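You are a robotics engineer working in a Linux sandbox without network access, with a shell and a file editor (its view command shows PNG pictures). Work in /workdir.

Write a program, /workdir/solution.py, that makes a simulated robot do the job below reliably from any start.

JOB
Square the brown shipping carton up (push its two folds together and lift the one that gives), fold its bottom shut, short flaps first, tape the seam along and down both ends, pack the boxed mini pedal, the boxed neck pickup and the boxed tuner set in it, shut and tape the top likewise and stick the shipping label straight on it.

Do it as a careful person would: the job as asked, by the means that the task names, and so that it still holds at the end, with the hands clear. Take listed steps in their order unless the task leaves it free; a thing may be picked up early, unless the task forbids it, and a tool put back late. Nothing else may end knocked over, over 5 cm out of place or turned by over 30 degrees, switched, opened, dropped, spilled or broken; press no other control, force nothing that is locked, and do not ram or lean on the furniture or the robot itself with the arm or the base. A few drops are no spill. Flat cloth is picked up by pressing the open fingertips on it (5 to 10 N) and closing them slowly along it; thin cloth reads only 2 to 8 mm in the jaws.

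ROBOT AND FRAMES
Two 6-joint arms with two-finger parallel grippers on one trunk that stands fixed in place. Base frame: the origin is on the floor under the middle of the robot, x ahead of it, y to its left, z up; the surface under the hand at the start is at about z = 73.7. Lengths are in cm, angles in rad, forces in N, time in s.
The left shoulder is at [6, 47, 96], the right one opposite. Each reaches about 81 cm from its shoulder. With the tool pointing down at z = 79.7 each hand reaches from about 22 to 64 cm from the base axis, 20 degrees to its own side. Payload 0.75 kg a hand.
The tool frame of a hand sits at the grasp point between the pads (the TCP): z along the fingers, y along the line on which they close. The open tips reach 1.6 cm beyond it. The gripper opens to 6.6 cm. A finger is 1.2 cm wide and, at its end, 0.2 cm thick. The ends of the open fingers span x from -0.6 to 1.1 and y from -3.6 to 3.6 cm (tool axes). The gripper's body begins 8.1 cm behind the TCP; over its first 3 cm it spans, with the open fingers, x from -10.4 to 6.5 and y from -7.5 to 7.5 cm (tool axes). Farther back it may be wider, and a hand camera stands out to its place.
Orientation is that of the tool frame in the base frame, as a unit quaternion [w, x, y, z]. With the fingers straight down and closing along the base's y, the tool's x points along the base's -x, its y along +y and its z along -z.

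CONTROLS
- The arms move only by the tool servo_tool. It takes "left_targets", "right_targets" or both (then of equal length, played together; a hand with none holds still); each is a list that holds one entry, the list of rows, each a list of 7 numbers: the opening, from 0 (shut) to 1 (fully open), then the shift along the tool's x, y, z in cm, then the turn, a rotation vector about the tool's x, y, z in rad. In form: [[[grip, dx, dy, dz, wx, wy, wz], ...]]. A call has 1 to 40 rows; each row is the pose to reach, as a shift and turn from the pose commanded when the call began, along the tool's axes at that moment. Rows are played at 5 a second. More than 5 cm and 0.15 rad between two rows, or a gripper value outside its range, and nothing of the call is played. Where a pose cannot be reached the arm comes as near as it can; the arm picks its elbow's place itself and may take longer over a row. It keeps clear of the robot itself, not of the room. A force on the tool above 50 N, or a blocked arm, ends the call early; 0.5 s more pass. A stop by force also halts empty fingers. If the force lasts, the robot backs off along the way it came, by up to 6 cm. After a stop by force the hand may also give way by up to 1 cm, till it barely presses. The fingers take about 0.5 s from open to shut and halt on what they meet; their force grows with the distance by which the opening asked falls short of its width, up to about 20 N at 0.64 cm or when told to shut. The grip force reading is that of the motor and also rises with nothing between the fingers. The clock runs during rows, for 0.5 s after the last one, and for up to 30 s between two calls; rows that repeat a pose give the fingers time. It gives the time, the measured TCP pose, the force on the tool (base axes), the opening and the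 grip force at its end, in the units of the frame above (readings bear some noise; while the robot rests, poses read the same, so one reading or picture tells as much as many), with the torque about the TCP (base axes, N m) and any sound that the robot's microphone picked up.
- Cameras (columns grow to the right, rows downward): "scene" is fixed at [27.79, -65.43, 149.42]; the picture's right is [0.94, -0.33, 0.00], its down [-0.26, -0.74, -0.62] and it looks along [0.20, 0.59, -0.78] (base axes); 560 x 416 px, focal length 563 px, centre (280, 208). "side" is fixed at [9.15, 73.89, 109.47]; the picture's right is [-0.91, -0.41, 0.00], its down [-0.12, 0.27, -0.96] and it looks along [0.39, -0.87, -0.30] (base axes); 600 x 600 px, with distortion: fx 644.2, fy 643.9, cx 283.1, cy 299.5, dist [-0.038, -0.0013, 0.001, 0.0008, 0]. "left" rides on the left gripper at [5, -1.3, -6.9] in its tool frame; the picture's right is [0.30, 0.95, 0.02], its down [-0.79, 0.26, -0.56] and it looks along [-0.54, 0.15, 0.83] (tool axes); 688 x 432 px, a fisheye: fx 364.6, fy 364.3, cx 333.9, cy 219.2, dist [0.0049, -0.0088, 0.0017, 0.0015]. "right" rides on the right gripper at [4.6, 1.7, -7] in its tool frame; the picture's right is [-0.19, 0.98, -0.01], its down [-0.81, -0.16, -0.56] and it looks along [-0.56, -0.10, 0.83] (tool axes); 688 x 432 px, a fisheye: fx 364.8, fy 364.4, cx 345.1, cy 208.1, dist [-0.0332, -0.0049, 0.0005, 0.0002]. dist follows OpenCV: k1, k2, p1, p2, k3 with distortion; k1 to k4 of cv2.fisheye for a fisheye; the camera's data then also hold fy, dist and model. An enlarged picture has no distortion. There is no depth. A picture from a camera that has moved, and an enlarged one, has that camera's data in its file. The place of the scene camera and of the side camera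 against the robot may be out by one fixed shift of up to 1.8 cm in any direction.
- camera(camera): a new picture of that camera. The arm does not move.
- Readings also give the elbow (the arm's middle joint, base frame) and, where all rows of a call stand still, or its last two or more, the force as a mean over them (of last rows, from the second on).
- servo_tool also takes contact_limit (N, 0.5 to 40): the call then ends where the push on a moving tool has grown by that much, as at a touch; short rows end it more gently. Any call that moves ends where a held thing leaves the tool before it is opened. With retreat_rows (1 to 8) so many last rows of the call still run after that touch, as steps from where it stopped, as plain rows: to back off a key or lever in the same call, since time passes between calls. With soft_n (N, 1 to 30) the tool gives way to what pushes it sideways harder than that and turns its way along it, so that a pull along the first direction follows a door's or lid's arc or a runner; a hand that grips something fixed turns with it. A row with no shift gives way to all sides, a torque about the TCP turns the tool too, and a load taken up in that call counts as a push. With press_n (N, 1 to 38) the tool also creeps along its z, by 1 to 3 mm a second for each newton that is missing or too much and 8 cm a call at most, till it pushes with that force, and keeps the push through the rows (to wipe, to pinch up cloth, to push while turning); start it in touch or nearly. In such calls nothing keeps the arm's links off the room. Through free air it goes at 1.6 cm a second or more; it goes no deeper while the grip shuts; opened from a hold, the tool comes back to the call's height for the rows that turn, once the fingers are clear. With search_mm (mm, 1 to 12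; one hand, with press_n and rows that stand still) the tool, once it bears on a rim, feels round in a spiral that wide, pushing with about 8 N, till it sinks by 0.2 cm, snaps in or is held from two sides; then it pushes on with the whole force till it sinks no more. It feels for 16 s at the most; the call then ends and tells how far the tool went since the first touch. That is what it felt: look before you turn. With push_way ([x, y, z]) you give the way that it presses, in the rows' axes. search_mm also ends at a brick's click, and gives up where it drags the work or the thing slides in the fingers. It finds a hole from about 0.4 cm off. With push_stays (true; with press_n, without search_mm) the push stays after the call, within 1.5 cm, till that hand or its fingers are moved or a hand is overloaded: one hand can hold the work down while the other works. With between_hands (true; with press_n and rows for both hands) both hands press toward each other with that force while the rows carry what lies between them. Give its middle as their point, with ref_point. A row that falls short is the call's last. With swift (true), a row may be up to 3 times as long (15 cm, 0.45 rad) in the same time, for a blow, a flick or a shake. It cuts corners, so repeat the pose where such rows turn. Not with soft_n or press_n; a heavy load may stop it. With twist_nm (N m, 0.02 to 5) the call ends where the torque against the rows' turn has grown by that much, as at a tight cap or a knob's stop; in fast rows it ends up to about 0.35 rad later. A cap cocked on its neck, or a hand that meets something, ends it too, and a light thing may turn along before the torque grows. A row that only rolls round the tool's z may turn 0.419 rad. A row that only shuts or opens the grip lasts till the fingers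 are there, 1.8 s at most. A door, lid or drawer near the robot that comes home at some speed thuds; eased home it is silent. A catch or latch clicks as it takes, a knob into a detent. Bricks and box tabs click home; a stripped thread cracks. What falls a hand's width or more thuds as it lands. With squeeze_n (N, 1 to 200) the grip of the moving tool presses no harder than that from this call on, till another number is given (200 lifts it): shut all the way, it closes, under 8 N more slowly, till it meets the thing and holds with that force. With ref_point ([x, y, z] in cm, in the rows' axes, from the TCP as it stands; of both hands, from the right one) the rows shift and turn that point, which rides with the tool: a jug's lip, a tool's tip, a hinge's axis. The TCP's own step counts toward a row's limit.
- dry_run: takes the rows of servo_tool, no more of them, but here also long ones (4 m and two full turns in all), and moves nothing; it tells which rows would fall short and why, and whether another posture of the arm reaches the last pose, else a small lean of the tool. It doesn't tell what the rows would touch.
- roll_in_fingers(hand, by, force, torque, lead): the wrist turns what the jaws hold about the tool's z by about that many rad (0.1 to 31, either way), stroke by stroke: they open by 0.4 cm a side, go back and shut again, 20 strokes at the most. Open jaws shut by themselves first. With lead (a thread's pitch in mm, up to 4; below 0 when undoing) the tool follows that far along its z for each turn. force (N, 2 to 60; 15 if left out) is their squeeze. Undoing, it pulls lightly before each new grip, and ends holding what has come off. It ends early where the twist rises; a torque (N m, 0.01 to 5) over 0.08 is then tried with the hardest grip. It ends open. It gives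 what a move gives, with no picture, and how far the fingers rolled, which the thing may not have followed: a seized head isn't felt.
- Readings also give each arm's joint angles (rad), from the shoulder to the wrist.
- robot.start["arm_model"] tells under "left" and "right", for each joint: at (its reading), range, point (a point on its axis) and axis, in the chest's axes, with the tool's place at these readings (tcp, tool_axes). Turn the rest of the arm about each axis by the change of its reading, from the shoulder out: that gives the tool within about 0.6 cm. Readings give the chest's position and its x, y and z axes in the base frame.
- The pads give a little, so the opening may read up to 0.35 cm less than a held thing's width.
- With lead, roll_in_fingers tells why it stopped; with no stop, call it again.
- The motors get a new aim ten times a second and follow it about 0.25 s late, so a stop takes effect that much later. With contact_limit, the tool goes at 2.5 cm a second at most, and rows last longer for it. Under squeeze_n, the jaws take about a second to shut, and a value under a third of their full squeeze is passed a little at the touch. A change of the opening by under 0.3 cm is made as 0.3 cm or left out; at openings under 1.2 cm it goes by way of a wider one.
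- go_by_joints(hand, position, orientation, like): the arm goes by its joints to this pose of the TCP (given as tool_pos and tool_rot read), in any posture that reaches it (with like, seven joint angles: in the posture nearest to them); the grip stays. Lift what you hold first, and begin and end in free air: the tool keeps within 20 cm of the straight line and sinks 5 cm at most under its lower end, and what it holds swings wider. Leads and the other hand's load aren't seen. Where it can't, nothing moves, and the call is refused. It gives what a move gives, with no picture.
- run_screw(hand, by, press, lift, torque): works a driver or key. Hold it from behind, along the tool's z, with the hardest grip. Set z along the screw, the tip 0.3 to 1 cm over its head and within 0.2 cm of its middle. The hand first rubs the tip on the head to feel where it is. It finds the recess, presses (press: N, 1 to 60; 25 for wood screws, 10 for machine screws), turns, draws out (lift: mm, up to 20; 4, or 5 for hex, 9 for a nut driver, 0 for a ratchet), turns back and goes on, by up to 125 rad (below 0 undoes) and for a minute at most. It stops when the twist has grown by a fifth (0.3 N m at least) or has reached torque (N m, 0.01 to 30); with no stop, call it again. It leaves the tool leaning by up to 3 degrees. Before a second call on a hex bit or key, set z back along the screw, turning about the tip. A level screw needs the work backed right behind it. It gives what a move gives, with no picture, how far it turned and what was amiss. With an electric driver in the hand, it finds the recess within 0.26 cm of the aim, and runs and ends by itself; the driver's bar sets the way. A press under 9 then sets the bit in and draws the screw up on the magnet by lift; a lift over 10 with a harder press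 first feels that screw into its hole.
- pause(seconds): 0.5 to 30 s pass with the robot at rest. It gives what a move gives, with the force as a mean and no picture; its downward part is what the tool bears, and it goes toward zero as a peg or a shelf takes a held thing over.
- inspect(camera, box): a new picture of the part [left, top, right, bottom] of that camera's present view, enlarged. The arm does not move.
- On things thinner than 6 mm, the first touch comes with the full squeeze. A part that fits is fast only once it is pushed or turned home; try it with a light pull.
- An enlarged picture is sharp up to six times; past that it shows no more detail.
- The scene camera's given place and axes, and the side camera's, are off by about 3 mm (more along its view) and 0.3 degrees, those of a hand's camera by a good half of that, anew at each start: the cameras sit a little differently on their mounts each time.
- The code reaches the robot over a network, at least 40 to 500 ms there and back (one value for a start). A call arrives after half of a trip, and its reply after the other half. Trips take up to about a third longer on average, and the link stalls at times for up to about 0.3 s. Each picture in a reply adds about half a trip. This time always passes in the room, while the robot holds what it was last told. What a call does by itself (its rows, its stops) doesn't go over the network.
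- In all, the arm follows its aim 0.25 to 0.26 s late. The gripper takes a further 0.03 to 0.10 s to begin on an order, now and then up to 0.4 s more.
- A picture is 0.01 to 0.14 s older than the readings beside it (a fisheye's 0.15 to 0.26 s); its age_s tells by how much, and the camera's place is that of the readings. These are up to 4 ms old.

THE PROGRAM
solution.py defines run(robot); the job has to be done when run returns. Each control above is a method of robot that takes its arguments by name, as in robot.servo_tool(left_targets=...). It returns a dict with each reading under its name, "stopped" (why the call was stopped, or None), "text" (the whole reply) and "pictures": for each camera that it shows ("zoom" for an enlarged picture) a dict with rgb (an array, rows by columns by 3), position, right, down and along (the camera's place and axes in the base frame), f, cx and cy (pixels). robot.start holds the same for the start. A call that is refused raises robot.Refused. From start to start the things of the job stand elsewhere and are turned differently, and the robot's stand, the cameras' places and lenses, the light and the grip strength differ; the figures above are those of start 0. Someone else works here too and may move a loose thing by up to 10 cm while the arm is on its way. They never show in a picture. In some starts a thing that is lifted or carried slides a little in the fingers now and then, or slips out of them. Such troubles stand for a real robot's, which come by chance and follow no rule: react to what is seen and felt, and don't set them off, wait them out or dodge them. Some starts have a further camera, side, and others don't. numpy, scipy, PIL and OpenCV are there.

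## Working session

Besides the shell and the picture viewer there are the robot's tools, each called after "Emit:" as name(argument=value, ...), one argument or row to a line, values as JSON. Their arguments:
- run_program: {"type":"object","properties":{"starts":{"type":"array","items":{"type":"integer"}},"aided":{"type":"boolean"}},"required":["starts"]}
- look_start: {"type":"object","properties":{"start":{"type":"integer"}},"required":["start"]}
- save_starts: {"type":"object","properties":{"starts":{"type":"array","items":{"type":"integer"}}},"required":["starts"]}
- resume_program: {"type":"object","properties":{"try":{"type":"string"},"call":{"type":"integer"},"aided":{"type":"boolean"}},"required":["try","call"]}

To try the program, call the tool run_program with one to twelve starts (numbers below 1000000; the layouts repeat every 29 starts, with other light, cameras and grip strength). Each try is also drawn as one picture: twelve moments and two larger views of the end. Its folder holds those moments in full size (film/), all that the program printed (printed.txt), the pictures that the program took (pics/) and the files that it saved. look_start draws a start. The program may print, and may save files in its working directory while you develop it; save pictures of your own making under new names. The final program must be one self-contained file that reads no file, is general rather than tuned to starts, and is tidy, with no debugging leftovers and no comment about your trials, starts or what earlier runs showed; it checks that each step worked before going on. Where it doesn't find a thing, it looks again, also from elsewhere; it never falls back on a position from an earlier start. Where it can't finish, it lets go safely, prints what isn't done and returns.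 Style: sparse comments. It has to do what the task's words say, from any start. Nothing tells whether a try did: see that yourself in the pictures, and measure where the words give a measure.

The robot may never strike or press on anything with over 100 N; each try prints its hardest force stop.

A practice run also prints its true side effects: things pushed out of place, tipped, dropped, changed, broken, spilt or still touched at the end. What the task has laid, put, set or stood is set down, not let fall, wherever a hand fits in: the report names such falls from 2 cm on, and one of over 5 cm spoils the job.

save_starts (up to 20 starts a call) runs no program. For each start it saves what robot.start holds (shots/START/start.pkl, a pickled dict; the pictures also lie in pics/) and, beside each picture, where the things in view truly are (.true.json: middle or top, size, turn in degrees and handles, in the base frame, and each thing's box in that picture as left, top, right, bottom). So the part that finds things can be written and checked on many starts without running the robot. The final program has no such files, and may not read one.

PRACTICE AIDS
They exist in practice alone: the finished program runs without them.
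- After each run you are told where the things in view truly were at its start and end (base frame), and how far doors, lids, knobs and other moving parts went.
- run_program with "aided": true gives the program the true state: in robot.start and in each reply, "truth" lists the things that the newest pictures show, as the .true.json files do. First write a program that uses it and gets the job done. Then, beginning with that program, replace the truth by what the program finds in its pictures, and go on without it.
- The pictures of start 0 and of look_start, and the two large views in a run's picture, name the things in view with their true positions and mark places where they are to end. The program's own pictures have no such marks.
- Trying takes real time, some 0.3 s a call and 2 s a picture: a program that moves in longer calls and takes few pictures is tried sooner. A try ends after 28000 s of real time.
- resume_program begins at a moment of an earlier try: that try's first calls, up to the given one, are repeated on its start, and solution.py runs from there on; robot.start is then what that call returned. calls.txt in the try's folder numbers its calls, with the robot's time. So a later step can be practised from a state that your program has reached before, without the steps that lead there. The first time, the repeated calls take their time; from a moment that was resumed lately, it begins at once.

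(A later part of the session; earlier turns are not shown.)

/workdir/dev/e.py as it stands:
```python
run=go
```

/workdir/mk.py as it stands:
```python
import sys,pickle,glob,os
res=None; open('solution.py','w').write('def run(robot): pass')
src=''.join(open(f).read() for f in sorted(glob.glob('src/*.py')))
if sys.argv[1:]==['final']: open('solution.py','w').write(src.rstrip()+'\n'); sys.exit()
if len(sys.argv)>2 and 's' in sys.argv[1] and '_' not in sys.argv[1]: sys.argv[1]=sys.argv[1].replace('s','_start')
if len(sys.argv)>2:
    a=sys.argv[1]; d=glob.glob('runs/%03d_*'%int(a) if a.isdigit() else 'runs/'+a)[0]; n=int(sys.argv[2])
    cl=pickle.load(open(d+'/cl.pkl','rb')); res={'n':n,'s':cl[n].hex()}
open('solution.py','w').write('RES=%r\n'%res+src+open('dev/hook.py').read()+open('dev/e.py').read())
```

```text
truly, at the start (base frame, cm): brown shipping carton middle [48.8, -3.8, 73.4], turned -91.0 degrees; boxed mini pedal middle [30.3, 21.8, 75.3], turned -94.0 degrees; brown shipping carton inside top [44.3, -3.8, 82.0], turned -91.0 degrees; boxed neck pickup middle [43.1, 27.1, 75.0], turned -97.0 degrees; boxed tuner set middle [50.3, 22.3, 75.1], turned -104.0 degrees; shipping label middle [62.2, 30.6, 80.7], turned -97.0 degrees; power plug middle [43.2, 36.8, 73.8], turned -136.0 degrees; brown shipping carton front bottom flap middle [39.4, -3.7, 73.4], turned to 0.0 degrees (shut 90.0, open 0.0); brown shipping carton left bottom flap middle [39.8, -0.2, 74.1], turned to 0.0 degrees (shut 90.0, open 0.0); brown shipping carton back bottom flap middle [39.2, -20.7, 74.4], turned to 0.0 degrees (shut 90.0, open 0.0); label feeder middle [64.8, 30.3, 76.9], turned -97.0 degrees; brown shipping carton left wall middle [48.8, -0.3, 74.1], turned to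 2.0 degrees (shut 90.0, open 0.0); brown shipping carton right bottom flap middle [39.5, -24.2, 73.7], turned to -0.0 degrees (shut 90.0, open 0.0); power plug middle [50.3, 45.4, 73.8], turned -95.0 degrees; brown shipping carton back wall middle [48.6, -20.8, 74.4], turned to 178.0 degrees (shut 90.0, open 0.0); power lead middle [38.0, 45.6, 73.5]
truly, at the end (base frame, cm): brown shipping carton middle [38.2, -14.8, 78.4], turned 153.0 degrees; boxed mini pedal middle [43.1, -4.2, 75.6], turned 63.0 degrees; brown shipping carton inside top [42.1, -7.1, 74.0], turned 153.0 degrees; boxed neck pickup middle [38.9, -12.0, 75.7], turned 153.0 degrees; boxed tuner set middle [42.8, -5.1, 79.6], turned 63.0 degrees; shipping label middle [43.7, -3.4, 83.7], turned -116.0 degrees; brown shipping carton front top flap middle [40.2, -11.0, 83.5], turned to 90.2 degrees (shut 90.0, open 0.0); power plug middle [43.2, 36.8, 73.8], turned -136.0 degrees; power lead middle [38.0, 45.6, 73.5]; brown shipping carton left top flap middle [48.8, -10.6, 83.1], turned to 90.0 degrees (shut 90.0, open 0.0); patch lead middle [38.8, 53.3, 73.6]; brown shipping carton right top flap middle [34.9, -3.3, 83.1], turned to 90.0 degrees (shut 90.0, open 0.0); patch plug middle [48.2, 48.4, 73.9], turned -102.0 degrees; power plug middle [50.3, 45.4, 73.8], turned -95.0 degrees; brown shipping carton back top flap middle [43.5, -2.9, 83.5], turned to 90.3 degrees (shut 90.0, open 0.0); brown shipping carton front bottom flap middle [40.2, -11.0, 73.4], turned to 90.0 degrees (shut 90.0, open 0.0)
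truly, parts that move: brown shipping carton front bottom flap turns from 90 (shut) to 0 (open) degrees: 0 at the start, -0.1 to 90.3 on the way, 90 at the end; brown shipping carton left bottom flap turns from 90 (shut) to 0 (open) degrees: 0 at the start, 0 to 149.5 on the way, 89.7 at the end; brown shipping carton back bottom flap turns from 90 (shut) to 0 (open) degrees: 0 at the start, 0 to 90.3 on the way, 90 at the end; brown shipping carton left wall turns from 90 (shut) to 0 (open) degrees: 2 at the start, 2 to 135 on the way, 87.8 at the end; brown shipping carton right bottom flap turns from 90 (shut) to 0 (open) degrees: -0 at the start, -0 to 149.3 on the way, 89.7 at the end; brown shipping carton back wall turns from 90 (shut) to 0 (open) degrees: 178 at the start, 45 to 178 on the way, 92.2 at the end; brown shipping carton right wall turns from 90 (shut) to 0 (open) degrees: 2 at the start, 2 to 135 on the way, 87.8 at the end; brown shipping carton back top flap turns from 90 (shut) to 0 (open) degrees: 0 at the start, -1.6 to 90.3 on the way, 90.3 at the end

start 228: the program ran to its end; ended at 1314 s after 554 calls; force stops 0; side effects: none; picture: runs/170_start228/film.png
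truly, at the start (base frame, cm): brown shipping carton middle [43.5, -10.8, 73.6], turned -103.0 degrees; boxed mini pedal middle [45.9, 11.1, 75.5], turned 127.0 degrees; brown shipping carton inside top [39.1, -9.8, 82.3], turned -103.0 degrees; boxed neck pickup middle [31.1, 23.2, 75.2], turned -75.0 degrees; boxed tuner set middle [53.2, 17.6, 75.3], turned 89.0 degrees; shipping label middle [65.2, 11.3, 81.0], turned -75.0 degrees; brown shipping carton back bottom flap middle [30.5, -25.2, 74.6], turned to 0.0 degrees (shut 90.0, open 0.0); brown shipping carton front bottom flap middle [34.3, -8.7, 73.6], turned to 0.0 degrees (shut 90.0, open 0.0); brown shipping carton left bottom flap middle [35.5, -5.3, 74.3], turned to 0.0 degrees (shut 90.0, open 0.0); brown shipping carton back wall middle [39.7, -27.3, 74.6], turned to 178.0 degrees (shut 90.0, open 0.0); brown shipping carton right bottom flap middle [30.1, -28.7, 73.9], turned to -0.0 degrees (shut 90.0, open 0.0); brown shipping carton left wall middle [44.2, -7.3, 74.3], turned to 2.0 degrees (shut 90.0, open 0.0); brown shipping carton right wall middle [38.9, -30.8, 73.9], turned to 2.0 degrees (shut 90.0, open 0.0); brown shipping carton back top flap middle [48.8, -29.4, 74.6], turned to 0.0 degrees (shut 90.0, open 0.0); brown shipping carton front top flap middle [52.6, -12.8, 73.6], turned to 0.0 degrees (shut 90.0, open 0.0); brown shipping carton left top flap middle [53.0, -9.3, 74.3], turned to 0.0 degrees (shut 90.0, open 0.0)
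truly, at the end (base frame, cm): brown shipping carton middle [38.2, -13.9, 78.7], turned 157.0 degrees; boxed mini pedal middle [42.4, -3.3, 75.9], turned -112.0 degrees; brown shipping carton inside top [41.5, -5.9, 74.2], turned 157.0 degrees; boxed neck pickup middle [38.9, -11.2, 75.9], turned -23.0 degrees; boxed tuner set middle [42.2, -3.7, 79.9], turned -113.0 degrees; shipping label middle [43.0, -2.0, 83.9], turned -113.0 degrees; power lead middle [38.8, 31.2, 73.9]; patch lead middle [40.1, 41.2, 73.8]; brown shipping carton front top flap middle [39.9, -9.9, 83.7], turned to 90.2 degrees (shut 90.0, open 0.0); power plug middle [44.4, 39.1, 74.1], turned -70.0 degrees; patch plug middle [42.4, 50.3, 74.1], turned -33.0 degrees; power plug middle [51.5, 31.1, 74.0], turned -81.0 degrees; brown shipping carton left top flap middle [48.4, -9.0, 83.4], turned to 90.0 degrees (shut 90.0, open 0.0); brown shipping carton right top flap middle [34.0, -2.6, 83.4], turned to 90.0 degrees (shut 90.0, open 0.0); patch plug middle [50.1, 47.0, 74.1], turned -69.0 degrees; red tape gun middle [53.1, -47.0, 76.3], turned 11.0 degrees
truly, parts that move: brown shipping carton back bottom flap turns from 90 (shut) to 0 (open) degrees: 0 at the start, 0 to 90.3 on the way, 90 at the end; brown shipping carton front bottom flap turns from 90 (shut) to 0 (open) degrees: 0 at the start, -1.3 to 90.3 on the way, 90 at the end; brown shipping carton left bottom flap turns from 90 (shut) to 0 (open) degrees: 0 at the start, 0 to 149.9 on the way, 89.7 at the end; brown shipping carton back wall turns from 90 (shut) to 0 (open) degrees: 178 at the start, 45 to 178 on the way, 92.2 at the end; brown shipping carton right bottom flap turns from 90 (shut) to 0 (open) degrees: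 -0 at the start, -0 to 147.8 on the way, 89.7 at the end; brown shipping carton left wall turns from 90 (shut) to 0 (open) degrees: 2 at the start, 2 to 135 on the way, 87.8 at the end; brown shipping carton right wall turns from 90 (shut) to 0 (open) degrees: 2 at the start, 2 to 135 on the way, 87.8 at the end; brown shipping carton back top flap turns from 90 (shut) to 0 (open) degrees: 0 at the start, -0.6 to 90.3 on the way, 90.3 at the end

start 229: the program ran to its end; ended at 1234 s after 578 calls; force stops 0; side effects: none; picture: runs/170_start229/film.png
truly, at the start (base frame, cm): brown shipping carton middle [39.1, -9.0, 73.5], turned -87.0 degrees; boxed mini pedal middle [42.6, 12.1, 75.5], turned -96.0 degrees; brown shipping carton inside top [34.7, -9.3, 82.2], turned -87.0 degrees; boxed neck pickup middle [34.0, 16.2, 75.2], turned -118.0 degrees; boxed tuner set middle [50.4, 10.2, 75.3], turned 78.0 degrees; shipping label middle [62.4, 4.9, 80.9], turned -122.0 degrees; brown shipping carton front bottom flap middle [29.8, -9.5, 73.5], turned to 0.0 degrees (shut 90.0, open 0.0); brown shipping carton left bottom flap middle [29.9, -6.0, 74.2], turned to 0.0 degrees (shut 90.0, open 0.0); brown shipping carton left wall middle [38.9, -5.5, 74.2], turned to 2.0 degrees (shut 90.0, open 0.0); brown shipping carton back bottom flap middle [30.7, -26.5, 74.5], turned to 0.0 degrees (shut 90.0, open 0.0); brown shipping carton back wall middle [40.1, -26.0, 74.5], turned to 178.0 degrees (shut 90.0, open 0.0); brown shipping carton left top flap middle [47.9, -5.0, 74.2], turned to 0.0 degrees (shut 90.0, open 0.0); brown shipping carton front top flap middle [48.5, -8.5, 73.5], turned to 0.0 degrees (shut 90.0, open 0.0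); brown shipping carton right bottom flap middle [31.3, -30.0, 73.8], turned to -0.0 degrees (shut 90.0, open 0.0); brown shipping carton right wall middle [40.3, -29.5, 73.8], turned to 2.0 degrees (shut 90.0, open 0.0); brown shipping carton back top flap middle [49.4, -25.5, 74.5], turned to 0.0 degrees (shut 90.0, open 0.0)
truly, at the end (base frame, cm): brown shipping carton middle [38.6, -14.2, 78.6], turned 155.0 degrees; boxed mini pedal middle [43.3, -3.5, 75.8], turned -115.0 degrees; brown shipping carton inside top [42.3, -6.4, 74.1], turned 155.0 degrees; boxed neck pickup middle [39.7, -11.7, 75.9], turned 155.0 degrees; boxed tuner set middle [43.0, -4.3, 79.8], turned -115.0 degrees; shipping label middle [44.0, -2.4, 83.9], turned -115.0 degrees; brown shipping carton front top flap middle [40.4, -10.3, 83.6], turned to 90.2 degrees (shut 90.0, open 0.0); power lead middle [43.8, 29.0, 73.8]; patch lead middle [43.7, 39.8, 73.7]; power plug middle [50.0, 35.8, 73.9], turned -61.0 degrees; brown shipping carton left top flap middle [49.1, -9.8, 83.3], turned to 90.0 degrees (shut 90.0, open 0.0); red tape gun middle [40.9, -54.0, 76.3], turned -31.0 degrees; brown shipping carton right top flap middle [35.0, -2.7, 83.3], turned to 90.0 degrees (shut 90.0, open 0.0); power plug middle [53.8, 31.8, 73.9], turned -77.0 degrees; patch plug middle [54.1, 42.4, 74.0], turned -58.0 degrees; brown shipping carton back top flap middle [43.6, -2.2, 83.6], turned to 90.3 degrees (shut 90.0, open 0.0)
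truly, parts that move: brown shipping carton front bottom flap turns from 90 (shut) to 0 (open) degrees: 0 at the start, -0.8 to 90.3 on the way, 90 at the end; brown shipping carton left bottom flap turns from 90 (shut) to 0 (open) degrees: 0 at the start, 0 to 149.4 on the way, 89.7 at the end; brown shipping carton left wall turns from 90 (shut) to 0 (open) degrees: 2 at the start, 2 to 135 on the way, 87.8 at the end; brown shipping carton back bottom flap turns from 90 (shut) to 0 (open) degrees: 0 at the start, 0 to 90.3 on the way, 90 at the end; brown shipping carton back wall turns from 90 (shut) to 0 (open) degrees: 178 at the start, 45 to 178 on the way, 92.2 at the end; brown shipping carton left top flap turns from 90 (shut) to 0 (open) degrees: 0 at the start, 0 to 149.6 on the way, 90 at the end; brown shipping carton front top flap turns from 90 (shut) to 0 (open) degrees: 0 at the start, -2.6 to 90.3 on the way, 90.2 at the end; brown shipping carton right bottom flap turns from 90 (shut) to 0 (open) degrees: -0 at the start, -0 to 149.4 on the way, 89.7 at the end
Setback: the mini pedal is not where it was

start 231: the program ran to its end; ended at 309 s after 156 calls; force stops 0; side effects: none; picture: runs/170_start231/film.png
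truly, at the start (base frame, cm): brown shipping carton middle [33.7, -13.3, 73.3], turned -66.0 degrees; boxed mini pedal middle [29.4, 8.2, 75.2], turned 94.0 degrees; brown shipping carton inside top [29.6, -15.0, 82.0], turned -66.0 degrees; boxed neck pickup middle [44.0, 12.4, 74.9], turned -10.0 degrees; boxed tuner set middle [53.1, 26.2, 75.0], turned 16.0 degrees; shipping label middle [59.6, 12.5, 80.6], turned -106.0 degrees; brown shipping carton back wall middle [40.5, -28.8, 74.3], turned to 178.0 degrees (shut 90.0, open 0.0); brown shipping carton left wall middle [32.3, -10.0, 74.0], turned to 2.0 degrees (shut 90.0, open 0.0); brown shipping carton back top flap middle [49.1, -25.1, 74.3], turned to 0.0 degrees (shut 90.0, open 0.0); brown shipping carton back bottom flap middle [31.9, -32.6, 74.3], turned to 0.0 degrees (shut 90.0, open 0.0); brown shipping carton front top flap middle [42.3, -9.5, 73.3], turned to 0.0 degrees (shut 90.0, open 0.0); brown shipping carton front bottom flap middle [25.1, -17.0, 73.3], turned to 0.0 degrees (shut 90.0, open 0.0); brown shipping carton right wall middle [41.9, -32.1, 73.6], turned to 2.0 degrees (shut 90.0, open 0.0); brown shipping carton left top flap middle [40.6, -6.4, 74.0], turned to 0.0 degrees (shut 90.0, open 0.0); brown shipping carton left bottom flap middle [24.1, -13.6, 74.0], turned to 0.0 degrees (shut 90.0, open 0.0); brown shipping carton right top flap middle [50.2, -28.5, 73.6], turned to -0.0 degrees (shut 90.0, open 0.0)
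truly, at the end (base frame, cm): brown shipping carton middle [33.4, -8.6, 73.3], turned -68.0 degrees; boxed mini pedal middle [24.5, 33.2, 75.2], turned 65.0 degrees; brown shipping carton inside top [29.2, -10.2, 82.0], turned -68.0 degrees; boxed neck pickup middle [49.3, 35.7, 74.9], turned -26.0 degrees; boxed tuner set middle [53.1, 26.2, 75.0], turned 16.0 degrees; shipping label middle [59.6, 12.5, 80.6], turned -106.0 degrees; brown shipping carton back bottom flap middle [30.9, -27.8, 74.3], turned to 0.0 degrees (shut 90.0, open 0.0); brown shipping carton right bottom flap middle [32.5, -31.0, 73.6], turned to -0.0 degrees (shut 90.0, open 0.0); power lead middle [33.4, 31.3, 73.4]; power plug middle [37.5, 40.4, 73.7], turned -37.0 degrees; brown shipping carton back wall middle [39.6, -24.4, 74.3], turned to 178.0 degrees (shut 90.0, open 0.0); brown shipping carton right wall middle [40.9, -27.7, 73.6], turned to 2.0 degrees (shut 90.0, open 0.0); patch lead middle [28.3, 45.8, 73.5]; power plug middle [45.8, 32.0, 73.7], turned -89.0 degrees; red tape gun middle [42.0, -54.1, 76.0], turned 72.0 degrees; brown shipping carton back top flap middle [48.3, -21.0, 74.3], turned to 0.0 degrees (shut 90.0, open 0.0)
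truly, parts that move: brown shipping carton back wall turns from 90 (shut) to 0 (open) degrees: 178 at the start, 178 to 178 on the way, 178 at the end; brown shipping carton left wall turns from 90 (shut) to 0 (open) degrees: 2 at the start, 2 to 2 on the way, 2 at the end; brown shipping carton back top flap turns from 90 (shut) to 0 (open) degrees: 0 at the start, 0 to 0 on the way, 0 at the end; brown shipping carton back bottom flap turns from 90 (shut) to 0 (open) degrees: 0 at the start, 0 to 0 on the way, 0 at the end; brown shipping carton front top flap turns from 90 (shut) to 0 (open) degrees: 0 at the start, 0 to 0 on the way, 0 at the end; brown shipping carton front bottom flap turns from 90 (shut) to 0 (open) degrees: 0 at the start, 0 to 0 on the way, 0 at the end; brown shipping carton right wall turns from 90 (shut) to 0 (open) degrees: 2 at the start, 2 to 2 on the way, 2 at the end; brown shipping carton left top flap turns from 90 (shut) to 0 (open) degrees: 0 at the start, 0 to 0 on the way, 0 at the end
Setback: an arm was held up on its way
Setback: the fingers felt nothing
Setback: the fingers felt nothing
Setback: the fingers felt nothing
Gave up, because the fingers felt nothing. Not done: squaring the carton up, folding the bottom shut, taping the bottom, turning the carton over, packing the three boxes, folding the top shut, taping the top, sticking the label on

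start 232: the program ran to its end; ended at 1123 s after 554 calls; force stops 0; side effects: none; picture: runs/170_start232/film.png
truly, at the start (base frame, cm): brown shipping carton middle [40.6, -9.1, 73.9], turned -88.0 degrees; boxed mini pedal middle [27.8, 24.4, 75.8], turned -79.0 degrees; brown shipping carton inside top [36.1, -9.2, 82.6], turned -88.0 degrees; boxed neck pickup middle [37.1, 18.2, 75.5], turned -86.0 degrees; boxed tuner set middle [45.3, 23.0, 75.6], turned -74.0 degrees; shipping label middle [54.8, 27.2, 81.2], turned -87.0 degrees; brown shipping carton left bottom flap middle [31.5, -5.8, 74.6], turned to 0.0 degrees (shut 90.0, open 0.0); brown shipping carton front bottom flap middle [31.2, -9.4, 73.9], turned to 0.0 degrees (shut 90.0, open 0.0); brown shipping carton left wall middle [40.5, -5.6, 74.6], turned to 2.0 degrees (shut 90.0, open 0.0); brown shipping carton back bottom flap middle [31.7, -26.3, 74.9], turned to 0.0 degrees (shut 90.0, open 0.0); brown shipping carton left top flap middle [49.4, -5.3, 74.6], turned to 0.0 degrees (shut 90.0, open 0.0); brown shipping carton back wall middle [41.1, -26.0, 74.9], turned to 178.0 degrees (shut 90.0, open 0.0); brown shipping carton front top flap middle [49.9, -8.8, 73.9], turned to 0.0 degrees (shut 90.0, open 0.0); power plug middle [43.6, 30.7, 74.2], turned -105.0 degrees; brown shipping carton right bottom flap middle [32.2, -29.8, 74.2], turned to -0.0 degrees (shut 90.0, open 0.0); power lead middle [35.0, 37.4, 74.0]
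truly, at the end (base frame, cm): brown shipping carton middle [37.7, -13.9, 78.9], turned 154.0 degrees; boxed mini pedal middle [42.2, -3.4, 76.2], turned 65.0 degrees; brown shipping carton inside top [41.5, -6.1, 74.5], turned 154.0 degrees; boxed neck pickup middle [38.8, -11.3, 76.2], turned -26.0 degrees; boxed tuner set middle [41.9, -4.0, 80.2], turned -115.0 degrees; shipping label middle [43.0, -2.3, 84.2], turned -115.0 degrees; power lead middle [35.0, 37.4, 74.0]; brown shipping carton front top flap middle [39.6, -10.0, 84.0], turned to 90.2 degrees (shut 90.0, open 0.0); power plug middle [43.6, 30.7, 74.2], turned -105.0 degrees; patch lead middle [30.7, 48.3, 74.1]; patch plug middle [40.9, 46.7, 74.4], turned -85.0 degrees; power plug middle [45.9, 42.8, 74.2], turned -71.0 degrees; patch plug middle [40.4, 51.8, 74.4], turned -85.0 degrees; brown shipping carton left top flap middle [48.2, -9.5, 83.6], turned to 90.0 degrees (shut 90.0, open 0.0); brown shipping carton right top flap middle [34.2, -2.4, 83.6], turned to 90.0 degrees (shut 90.0, open 0.0); red tape gun middle [52.1, -43.8, 76.6], turned -29.0 degrees
truly, parts that move: brown shipping carton left bottom flap turns from 90 (shut) to 0 (open) degrees: 0 at the start, 0 to 148.7 on the way, 89.7 at the end; brown shipping carton front bottom flap turns from 90 (shut) to 0 (open) degrees: 0 at the start, -0.1 to 90.3 on the way, 90 at the end; brown shipping carton left wall turns from 90 (shut) to 0 (open) degrees: 2 at the start, 2 to 135 on the way, 87.8 at the end; brown shipping carton back bottom flap turns from 90 (shut) to 0 (open) degrees: 0 at the start, 0 to 90.3 on the way, 90 at the end; brown shipping carton left top flap turns from 90 (shut) to 0 (open) degrees: 0 at the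 start, 0 to 149.1 on the way, 90 at the end; brown shipping carton back wall turns from 90 (shut) to 0 (open) degrees: 178 at the start, 45 to 178 on the way, 92.2 at the end; brown shipping carton front top flap turns from 90 (shut) to 0 (open) degrees: 0 at the start, -0.7 to 90.3 on the way, 90.2 at the end; brown shipping carton right bottom flap turns from 90 (shut) to 0 (open) degrees: -0 at the start, -0 to 148.3 on the way, 89.7 at the end

start 239: the program ran to its end; ended at 1155 s after 573 calls; force stops 0; side effects: none; picture: runs/170_start239/film.png
truly, at the start (base frame, cm): brown shipping carton middle [42.2, 1.3, 74.8], turned -84.0 degrees; boxed mini pedal middle [37.8, 21.4, 76.8], turned 126.0 degrees; brown shipping carton inside top [37.8, 0.9, 83.5], turned -84.0 degrees; boxed neck pickup middle [39.3, 31.8, 76.5], turned -31.0 degrees; boxed tuner set middle [27.2, 24.8, 76.6], turned 110.0 degrees; shipping label middle [56.7, 27.4, 82.2], turned -84.0 degrees; brown shipping carton left bottom flap middle [32.9, 3.9, 75.5], turned to 0.0 degrees (shut 90.0, open 0.0); brown shipping carton front bottom flap middle [32.9, 0.4, 74.8], turned to 0.0 degrees (shut 90.0, open 0.0); brown shipping carton left wall middle [41.9, 4.8, 75.5], turned to 2.0 degrees (shut 90.0, open 0.0); brown shipping carton back bottom flap middle [34.5, -16.5, 75.8], turned to 0.0 degrees (shut 90.0, open 0.0); brown shipping carton left top flap middle [50.8, 5.7, 75.5], turned to 0.0 degrees (shut 90.0, open 0.0); brown shipping carton front top flap middle [51.5, 2.2, 74.8], turned to 0.0 degrees (shut 90.0, open 0.0); brown shipping carton back wall middle [43.9, -15.6, 75.8], turned to 178.0 degrees (shut 90.0, open 0.0); brown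 shipping carton right bottom flap middle [35.2, -19.9, 75.1], turned to -0.0 degrees (shut 90.0, open 0.0); brown shipping carton right wall middle [44.2, -19.1, 75.1], turned to 2.0 degrees (shut 90.0, open 0.0); brown shipping carton back top flap middle [53.2, -14.7, 75.8], turned to 0.0 degrees (shut 90.0, open 0.0)
truly, at the end (base frame, cm): brown shipping carton middle [38.8, -14.2, 79.9], turned 156.0 degrees; boxed mini pedal middle [43.4, -3.5, 77.1], turned 66.0 degrees; brown shipping carton inside top [42.4, -6.2, 75.4], turned 156.0 degrees; boxed neck pickup middle [39.6, -11.4, 77.2], turned -24.0 degrees; boxed tuner set middle [43.2, -4.1, 81.1], turned 66.0 degrees; shipping label middle [44.0, -2.4, 85.2], turned -115.0 degrees; power lead middle [31.9, 39.9, 74.9]; brown shipping carton front top flap middle [40.6, -10.2, 84.9], turned to 90.2 degrees (shut 90.0, open 0.0); power plug middle [39.5, 43.2, 75.2], turned -95.0 degrees; power plug middle [43.4, 40.9, 75.2], turned -95.0 degrees; red tape gun middle [50.2, -39.6, 77.6], turned 24.0 degrees; patch lead middle [25.5, 52.8, 75.0]; patch plug middle [36.6, 53.1, 75.3], turned -72.0 degrees; brown shipping carton left top flap middle [49.2, -9.5, 84.6], turned to 90.0 degrees (shut 90.0, open 0.0); brown shipping carton right top flap middle [35.0, -2.8, 84.6], turned to 90.0 degrees (shut 90.0, open 0.0); brown shipping carton back top flap middle [43.6, -2.0, 84.9], turned to 90.3 degrees (shut 90.0, open 0.0)
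truly, parts that move: brown shipping carton left bottom flap turns from 90 (shut) to 0 (open) degrees: 0 at the start, 0 to 148.2 on the way, 89.7 at the end; brown shipping carton front bottom flap turns from 90 (shut) to 0 (open) degrees: 0 at the start, -1.2 to 90.3 on the way, 90 at the end; brown shipping carton left wall turns from 90 (shut) to 0 (open) degrees: 2 at the start, 2 to 135 on the way, 87.8 at the end; brown shipping carton back bottom flap turns from 90 (shut) to 0 (open) degrees: 0 at the start, 0 to 90.3 on the way, 90 at the end; brown shipping carton left top flap turns from 90 (shut) to 0 (open) degrees: 0 at the start, 0 to 148.5 on the way, 90 at the end; brown shipping carton front top flap turns from 90 (shut) to 0 (open) degrees: 0 at the start, -4.5 to 90.3 on the way, 90.2 at the end; brown shipping carton back wall turns from 90 (shut) to 0 (open) degrees: 178 at the start, 45 to 178 on the way, 92.2 at the end; brown shipping carton right bottom flap turns from 90 (shut) to 0 (open) degrees: -0 at the start, -0 to 147.6 on the way, 89.7 at the end

start 249: the program ran to its end; ended at 1476 s after 690 calls; force stops 0; side effects: none; picture: runs/170_start249/film.png
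truly, at the start (base frame, cm): brown shipping carton middle [45.4, -8.5, 74.3], turned -87.0 degrees; boxed mini pedal middle [44.4, 16.1, 76.2], turned -87.0 degrees; brown shipping carton inside top [40.9, -8.8, 83.0], turned -87.0 degrees; boxed neck pickup middle [26.6, 3.3, 75.9], turned 68.0 degrees; boxed tuner set middle [30.3, 17.2, 76.0], turned 96.0 degrees; shipping label middle [57.5, 13.7, 81.6], turned -52.0 degrees; brown shipping carton front bottom flap middle [36.0, -9.0, 74.3], turned to 0.0 degrees (shut 90.0, open 0.0); brown shipping carton left bottom flap middle [36.2, -5.5, 75.0], turned to 0.0 degrees (shut 90.0, open 0.0); brown shipping carton back bottom flap middle [36.9, -26.0, 75.3], turned to 0.0 degrees (shut 90.0, open 0.0); brown shipping carton left wall middle [45.2, -5.0, 75.0], turned to 2.0 degrees (shut 90.0, open 0.0); brown shipping carton right bottom flap middle [37.5, -29.5, 74.6], turned to -0.0 degrees (shut 90.0, open 0.0); brown shipping carton back wall middle [46.3, -25.5, 75.3], turned to 178.0 degrees (shut 90.0, open 0.0); power plug middle [34.2, 30.4, 74.7], turned -139.0 degrees; brown shipping carton right wall middle [46.5, -29.0, 74.6], turned to 2.0 degrees (shut 90.0, open 0.0); brown shipping carton left top flap middle [54.2, -4.5, 75.0], turned to 0.0 degrees (shut 90.0, open 0.0); brown shipping carton front top flap middle [54.7, -8.0, 74.3], turned to 0.0 degrees (shut 90.0, open 0.0)
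truly, at the end (base frame, cm): brown shipping carton middle [38.2, -14.6, 79.4], turned 152.0 degrees; boxed mini pedal middle [43.9, -4.3, 76.6], turned 62.0 degrees; brown shipping carton inside top [42.4, -7.0, 74.9], turned 152.0 degrees; boxed neck pickup middle [39.5, -12.2, 76.6], turned 152.0 degrees; boxed tuner set middle [43.3, -5.2, 80.6], turned 62.0 degrees; shipping label middle [44.4, -3.1, 84.6], turned -117.0 degrees; power plug middle [34.2, 30.4, 74.7], turned -139.0 degrees; power lead middle [25.5, 38.8, 74.4]; power plug middle [34.8, 40.1, 74.7], turned -121.0 degrees; brown shipping carton front top flap middle [40.3, -10.8, 84.4], turned to 90.2 degrees (shut 90.0, open 0.0); patch plug middle [30.4, 46.7, 74.8], turned -127.0 degrees; red tape gun middle [43.7, -47.7, 77.0], turned -44.0 degrees; patch plug middle [34.3, 52.2, 74.8], turned -121.0 degrees; brown shipping carton left top flap middle [48.9, -10.7, 84.0], turned to 90.0 degrees (shut 90.0, open 0.0); brown shipping carton right top flap middle [35.2, -3.0, 84.0], turned to 90.0 degrees (shut 90.0, open 0.0); patch lead middle [24.1, 55.1, 74.5]
truly, parts that move: brown shipping carton front bottom flap turns from 90 (shut) to 0 (open) degrees: 0 at the start, -1.1 to 90.3 on the way, 90 at the end; brown shipping carton left bottom flap turns from 90 (shut) to 0 (open) degrees: 0 at the start, 0 to 149.9 on the way, 89.7 at the end; brown shipping carton back bottom flap turns from 90 (shut) to 0 (open) degrees: 0 at the start, 0 to 90.3 on the way, 90 at the end; brown shipping carton left wall turns from 90 (shut) to 0 (open) degrees: 2 at the start, 2 to 135 on the way, 87.8 at the end; brown shipping carton right bottom flap turns from 90 (shut) to 0 (open) degrees: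 -0 at the start, -0 to 148.9 on the way, 89.7 at the end; brown shipping carton back wall turns from 90 (shut) to 0 (open) degrees: 178 at the start, 45 to 178 on the way, 92.2 at the end; brown shipping carton right wall turns from 90 (shut) to 0 (open) degrees: 2 at the start, 2 to 135 on the way, 87.8 at the end; brown shipping carton left top flap turns from 90 (shut) to 0 (open) degrees: 0 at the start, 0 to 149.9 on the way, 90 at the end
Setback: the mini pedal is not where it was
Setback: the mini pedal did not go all the way in
Setback: the mini pedal did not go all the way in

start 297: the program ran to its end; ended at 1159 s after 605 calls; force stops 0; side effects: none; picture: runs/170_start297/film.png
truly, at the start (base frame, cm): brown shipping carton middle [42.2, 1.3, 74.8], turned -84.0 degrees; boxed mini pedal middle [37.8, 21.4, 76.8], turned 126.0 degrees; brown shipping carton inside top [37.8, 0.9, 83.5], turned -84.0 degrees; boxed neck pickup middle [39.3, 31.8, 76.5], turned -31.0 degrees; boxed tuner set middle [27.2, 24.8, 76.6], turned 110.0 degrees; shipping label middle [56.7, 27.4, 82.2], turned -84.0 degrees; brown shipping carton left bottom flap middle [32.9, 3.9, 75.5], turned to 0.0 degrees (shut 90.0, open 0.0); brown shipping carton front bottom flap middle [32.9, 0.4, 74.8], turned to 0.0 degrees (shut 90.0, open 0.0); brown shipping carton left wall middle [41.9, 4.8, 75.5], turned to 2.0 degrees (shut 90.0, open 0.0); brown shipping carton back bottom flap middle [34.5, -16.5, 75.8], turned to 0.0 degrees (shut 90.0, open 0.0); brown shipping carton left top flap middle [50.8, 5.7, 75.5], turned to 0.0 degrees (shut 90.0, open 0.0); brown shipping carton back wall middle [43.9, -15.6, 75.8], turned to 178.0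 degrees (shut 90.0, open 0.0); brown shipping carton front top flap middle [51.5, 2.2, 74.8], turned to 0.0 degrees (shut 90.0, open 0.0); power plug middle [43.7, 40.9, 75.2], turned -95.0 degrees; label feeder middle [59.3, 27.6, 78.4], turned -84.0 degrees; power plug middle [39.6, 43.3, 75.2], turned -96.0 degrees
truly, at the end (base frame, cm): brown shipping carton middle [38.0, -13.9, 79.9], turned 156.0 degrees; boxed mini pedal middle [42.6, -3.1, 77.1], turned 66.0 degrees; brown shipping carton inside top [41.6, -5.9, 75.4], turned 156.0 degrees; boxed neck pickup middle [38.8, -11.2, 77.2], turned -24.0 degrees; boxed tuner set middle [42.3, -3.8, 81.1], turned 66.0 degrees; shipping label middle [42.8, -2.2, 85.2], turned -114.0 degrees; power lead middle [32.1, 39.9, 74.9]; brown shipping carton front top flap middle [39.8, -9.9, 84.9], turned to 90.2 degrees (shut 90.0, open 0.0); power plug middle [39.6, 43.3, 75.2], turned -96.0 degrees; power plug middle [43.7, 40.9, 75.2], turned -95.0 degrees; red tape gun middle [49.5, -40.5, 77.6], turned 29.0 degrees; patch plug middle [37.3, 52.4, 75.3], turned -76.0 degrees; brown shipping carton left top flap middle [48.4, -9.2, 84.6], turned to 90.0 degrees (shut 90.0, open 0.0); brown shipping carton right top flap middle [34.2, -2.4, 84.6], turned to 90.0 degrees (shut 90.0, open 0.0); brown shipping carton back top flap middle [42.8, -1.7, 84.9], turned to 90.3 degrees (shut 90.0, open 0.0); brown shipping carton front bottom flap middle [39.8, -9.9, 74.8], turned to 90.0 degrees (shut 90.0, open 0.0)
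truly, parts that move: brown shipping carton left bottom flap turns from 90 (shut) to 0 (open) degrees: 0 at the start, 0 to 148.3 on the way, 89.7 at the end; brown shipping carton front bottom flap turns from 90 (shut) to 0 (open) degrees: 0 at the start, -1.7 to 90.3 on the way, 90 at the end; brown shipping carton left wall turns from 90 (shut) to 0 (open) degrees: 2 at the start, 2 to 135 on the way, 87.8 at the end; brown shipping carton back bottom flap turns from 90 (shut) to 0 (open) degrees: 0 at the start, 0 to 90.3 on the way, 90 at the end; brown shipping carton left top flap turns from 90 (shut) to 0 (open) degrees: 0 at the start, 0 to 150 on the way, 90 at the end; brown shipping carton back wall turns from 90 (shut) to 0 (open) degrees: 178 at the start, 45 to 178 on the way, 92.2 at the end; brown shipping carton front top flap turns from 90 (shut) to 0 (open) degrees: 0 at the start, -1.4 to 90.3 on the way, 90.2 at the end; brown shipping carton right bottom flap turns from 90 (shut) to 0 (open) degrees: -0 at the start, -0 to 149.3 on the way, 89.7 at the end

start 301: the program ran to its end; ended at 1295 s after 580 calls; force stops 0; side effects: none; picture: runs/170_start301/film.png
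truly, at the start (base frame, cm): brown shipping carton middle [41.4, -8.7, 74.6], turned -92.0 degrees; boxed mini pedal middle [30.5, 17.5, 76.5], turned -99.0 degrees; brown shipping carton inside top [36.9, -8.5, 83.2], turned -92.0 degrees; boxed neck pickup middle [47.7, 18.0, 76.2], turned -104.0 degrees; boxed tuner set middle [39.5, 16.5, 76.3], turned -99.0 degrees; shipping label middle [59.2, 15.2, 81.9], turned -92.0 degrees; brown shipping carton left bottom flap middle [32.5, -4.8, 75.2], turned to 0.0 degrees (shut 90.0, open 0.0); brown shipping carton front bottom flap middle [32.0, -8.3, 74.6], turned to 0.0 degrees (shut 90.0, open 0.0); brown shipping carton left wall middle [41.5, -5.1, 75.2], turned to 2.0 degrees (shut 90.0, open 0.0); brown shipping carton back bottom flap middle [31.4, -25.3, 75.5], turned to 0.0 degrees (shut 90.0, open 0.0); brown shipping carton back wall middle [40.8, -25.6, 75.5], turned to 178.0 degrees (shut 90.0, open 0.0); brown shipping carton left top flap middle [50.5, -5.5, 75.2], turned to 0.0 degrees (shut 90.0, open 0.0); brown shipping carton right bottom flap middle [31.6, -28.8, 74.9], turned to -0.0 degrees (shut 90.0, open 0.0); brown shipping carton front top flap middle [50.7, -9.0, 74.6], turned to 0.0 degrees (shut 90.0, open 0.0); brown shipping carton back top flap middle [50.1, -26.0, 75.5], turned to 0.0 degrees (shut 90.0, open 0.0); power lead middle [35.0, 36.0, 74.6]
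truly, at the end (base frame, cm): brown shipping carton middle [38.3, -14.5, 79.6], turned 155.0 degrees; boxed mini pedal middle [43.0, -3.8, 76.8], turned 66.0 degrees; brown shipping carton inside top [42.0, -6.6, 75.2], turned 155.0 degrees; boxed neck pickup middle [39.3, -11.9, 76.9], turned -25.0 degrees; boxed tuner set middle [42.8, -4.6, 80.8], turned 65.0 degrees; shipping label middle [43.4, -3.0, 84.9], turned -117.0 degrees; patch lead middle [34.0, 39.8, 75.0]; power lead middle [35.0, 36.0, 74.6]; brown shipping carton front top flap middle [40.1, -10.6, 84.7], turned to 90.2 degrees (shut 90.0, open 0.0); patch plug middle [43.9, 42.5, 75.0], turned -63.0 degrees; power plug middle [45.0, 33.1, 74.9], turned -92.0 degrees; power plug middle [45.2, 38.3, 74.9], turned -92.0 degrees; red tape gun middle [44.9, -50.8, 77.3], turned 56.0 degrees; brown shipping carton left top flap middle [48.7, -10.0, 84.3], turned to 90.0 degrees (shut 90.0, open 0.0); brown shipping carton right top flap middle [34.6, -3.0, 84.3], turned to 90.0 degrees (shut 90.0, open 0.0); brown shipping carton back top flap middle [43.2, -2.4, 84.7], turned to 90.3 degrees (shut 90.0, open 0.0)
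truly, parts that move: brown shipping carton left bottom flap turns from 90 (shut) to 0 (open) degrees: 0 at the start, 0 to 149 on the way, 89.7 at the end; brown shipping carton front bottom flap turns from 90 (shut) to 0 (open) degrees: 0 at the start, -1.3 to 90.3 on the way, 90 at the end; brown shipping carton left wall turns from 90 (shut) to 0 (open) degrees: 2 at the start, 2 to 135 on the way, 87.8 at the end; brown shipping carton back bottom flap turns from 90 (shut) to 0 (open) degrees: 0 at the start, 0 to 90.3 on the way, 90 at the end; brown shipping carton back wall turns from 90 (shut) to 0 (open) degrees: 178 at the start, 45 to 178 on the way, 92.2 at the end; brown shipping carton left top flap turns from 90 (shut) to 0 (open) degrees: 0 at the start, 0 to 149.2 on the way, 90 at the end; brown shipping carton right bottom flap turns from 90 (shut) to 0 (open) degrees: -0 at the start, -0 to 148.8 on the way, 89.7 at the end; brown shipping carton front top flap turns from 90 (shut) to 0 (open) degrees: 0 at the start, -1.9 to 90.3 on the way, 90.2 at the end
```

```bash
cd /workdir && echo 'def run(robot): go(robot,6)' > dev/e.py && python3 mk.py && sed -n '/    def opening_place/,/    def clasp/p' src/f_job.py; grep -c go_by runs/170_start231/calls.txt;  grep go_by runs/170_start231/calls.txt | awk '{printf "%s ",$1}'
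```

```text
    def opening_place(self):
        """A place for the flat carton that is near the robot, where the arms push hardest."""
        others = np.concatenate([self.gun.world(GUN_OUTLINE), self.label.world(FEEDER_OUTLINE)])

        def cost(place):
            x, y = np.concatenate([self.between(self.carton, place, u).local(others) for u in (0.33, 0.66, 1)]).T[:2]
            fingers = np.minimum(4 - np.abs(x), 27 - np.abs(y + 8.5))
            board = np.minimum(15 - np.abs(x), 22 - np.abs(y + 8.5))
            return place.p[0] + 0.3 * place.p[1] + 15 * abs(place.yaw) + np.maximum(fingers, board).clip(0).sum()

        return min((self.spot((x, y), yaw) for x in range(36, 44, 2) for y in range(-12, 4)
                    for yaw in (-0.15, 0, 0.15)), key=cost)

    def drag(self, flat, target):
        """Presses both hands on the flat carton and slides it."""
        def press(u, z, force):
            places = self.both(lambda s: self.between(flat, target, u).at(0, 9 * s, z - 0.2 * s))
            return {arm: tip_at(p, arm.upright(p), 0.0, -force * UP) for arm, p in places.items()}

        self.travel(press(0, 3, 0))
        self.follow([press(0, 1.2, 0)] + [press(u, 1.1, 5) for u in np.linspace(0, 1, 5)] + [press(1, 4, 0)], 6.0)
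        self.carton = target

    def poke(self, arm, frame, y, z, force=(0, 0), tilt=0.3):
        """The goal for the edge of the shut fingertips, used like a chisel on a fold."""
        p, R = frame.at(0, y, z + self.floor[arm]), frame.R @ Rx(-arm.side * tilt)
        forward = np.clip((norm(p + 21.6 * R[:, 2] - arm.shoulder) - 56.5) / 13, 0, 0.4)
        return tip_at(p, R @ pointing(0, forward), 0.0, frame.R @ vec(0, *force), vec(0, -0.2 * arm.side, 1.6))

    def folds(self, frame, angle, force=0.0, slack=0.0):
        """Goals for both hands on the two folds of the carton when it has opened by an angle."""
        lean = np.interp(angle, [55, 93], [0.3, 0.76])
        y, z = -LONG / 2 - SHORT * np.cos(rad(angle)), BOARD + SHORT * np.sin(rad(angle))
        push = force * unit(vec(LONG / 2 - y, -z))
        return {self.left: self.poke(self.left, frame, LONG / 2 + slack, 0.3, (-push[0], 0), lean),
                self.right: self.poke(self.right, frame, y - slack, z, push, min(lean, 0.55))}

    def seat_on_folds(self, flat, nudge):
        """Sets the fingertips level with the two creases; a little higher or lower, the carton stays flat."""
        def beside(z):
            return {self.left: self.poke(self.left, flat, 13.3, z), self.right: self.poke(self.right, flat, -30.3, z)}

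        self.floor = dict.fromkeys(self.arms, 0.0)
        self.travel(beside(2))
        felt = self.feel(beside(0.7))
        if max(abs(z - self.table) for z in felt.values()) > 0.65:
            return False
        for (arm, z), extra in zip(felt.items(), nudge):
            self.floor[arm] = z - self.table - 0.06 - 0.6 * abs(arm.aim.R[2, 0]) + extra
        wanted = self.folds(flat, 2)
        for gain in np.linspace(0.8, 0.5, 7):
            self.follow([self.folds(flat, 2, slack=1.2), self.folds(flat, 2, slack=0.3), self.folds(flat, 2, 3)], 2.5)
            errors = {arm: wanted[arm].p[2] - arm.now.p[2] for arm in self.arms}
            if max(map(abs, errors.values())) < 0.08:
                break
            self.move(self.folds(flat, 2, slack=1.0), 2.5)
            self.floor = {arm: self.floor[arm] + np.clip(gain * errors[arm], -0.3, 0.3) for arm in self.arms}
        return abs(self.span() - 41.35) < 0.7

    def span(self):
        return norm(self.left.tip - self.right.tip)

    def open_tube(self):
        """Pushes the two folds together and lifts the right one; gives the carton's frame."""
        for nudge in ((0, 0), (-0.08, 0.08), (0.06, 0.1), (0, -0.1), (-0.1, 0), (0.1, 0), (0, 0.18), (0, 0)):
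            flat, place = self.see_flat(), self.opening_place()
            if norm(flat.p - place.p) + 15 * abs(flat.yaw - place.yaw) > 3:
                self.drag(flat, place)
                flat = self.see_flat()
            if self.seat_on_folds(flat, nudge):
                self.follow([self.folds(self.between(flat, place, u), 2, 5) for u in np.linspace(0, 1, 4)], 6.0)
                self.carton, flat, most = place, place, 640 / (place.p[0] - 6 + 29 * abs(place.yaw))
                steps = ((9, 7), (9, 13), (11, most), (20, 9), (35, 6))
                if (all(self.move(self.folds(flat, *step), 3.5) and self.span() > 38.6 for step in steps)
                        and self.span() < 40.2):
                    return flat
                self.follow([self.folds(flat, 6, 4), self.folds(flat, 2, 3)], 5.0)
            self.move(self.folds(flat, 2, slack=1.5), 4.0)
        raise Failed("the carton would not open")

    def erect(self):
        """Opens the carton and bends the tube past square, so that it stays when it springs back."""
        flat = self.open_tube()
        home = self.spot((36, max(self.gun.world(GUN_OUTLINE)[:, 1].max() + 17, -17)))
        self.follow([self.folds(flat, angle, 6) for angle in (45, 55)]
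                    + [self.folds(home, angle, 6) for angle in (55, 68, 80, 93)], 6.0)

        def corner(angle, force):
            return self.poke(self.right, home, -LONG / 2 - SHORT * np.cos(rad(angle)),
                             BOARD + SHORT * np.sin(rad(angle)), (0, -force), 0.45)

        self.move({self.right: corner(96, 15)}, 4.0)
        self.move({self.left: [self.poke(self.left, home, y, z, tilt=0.76)
                               for y, z in ((12.7, 0.6), (15, 8), (28, 16))]}, 10.0)
        self.move({self.right: [corner(*step) for step in ((103, 14), (111, 12), (120, 10), (128, 9), (135, 9))]},
                  6.0, hold=25)
        self.move({self.right: [corner(angle, 5) for angle in (130, 118, 106, 95, 87)]}, 6.0)
        self.move({self.right: [self.poke(self.right, home, y, z, tilt=0.55)
                                for y, z in ((-13.5, 19.5), (-20, 24))]}, 8.0)
        self.carton, self.posture = home, LYING

    def square_up(self):
        def stands():
            self.see_carton((LYING, OPEN, 0), (INVERTED, OPEN, -PI / 2))
            return self.posture == INVERTED

        self.achieve(self.erect)
        self.see_carton((LYING, OPEN, 0))
        self.achieve(self.stand_up, stands)

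    # ------------------------------------------------------------ turning the carton

    def clasp(self, frame, roll, half, force=0.0):
2
1 2 
```

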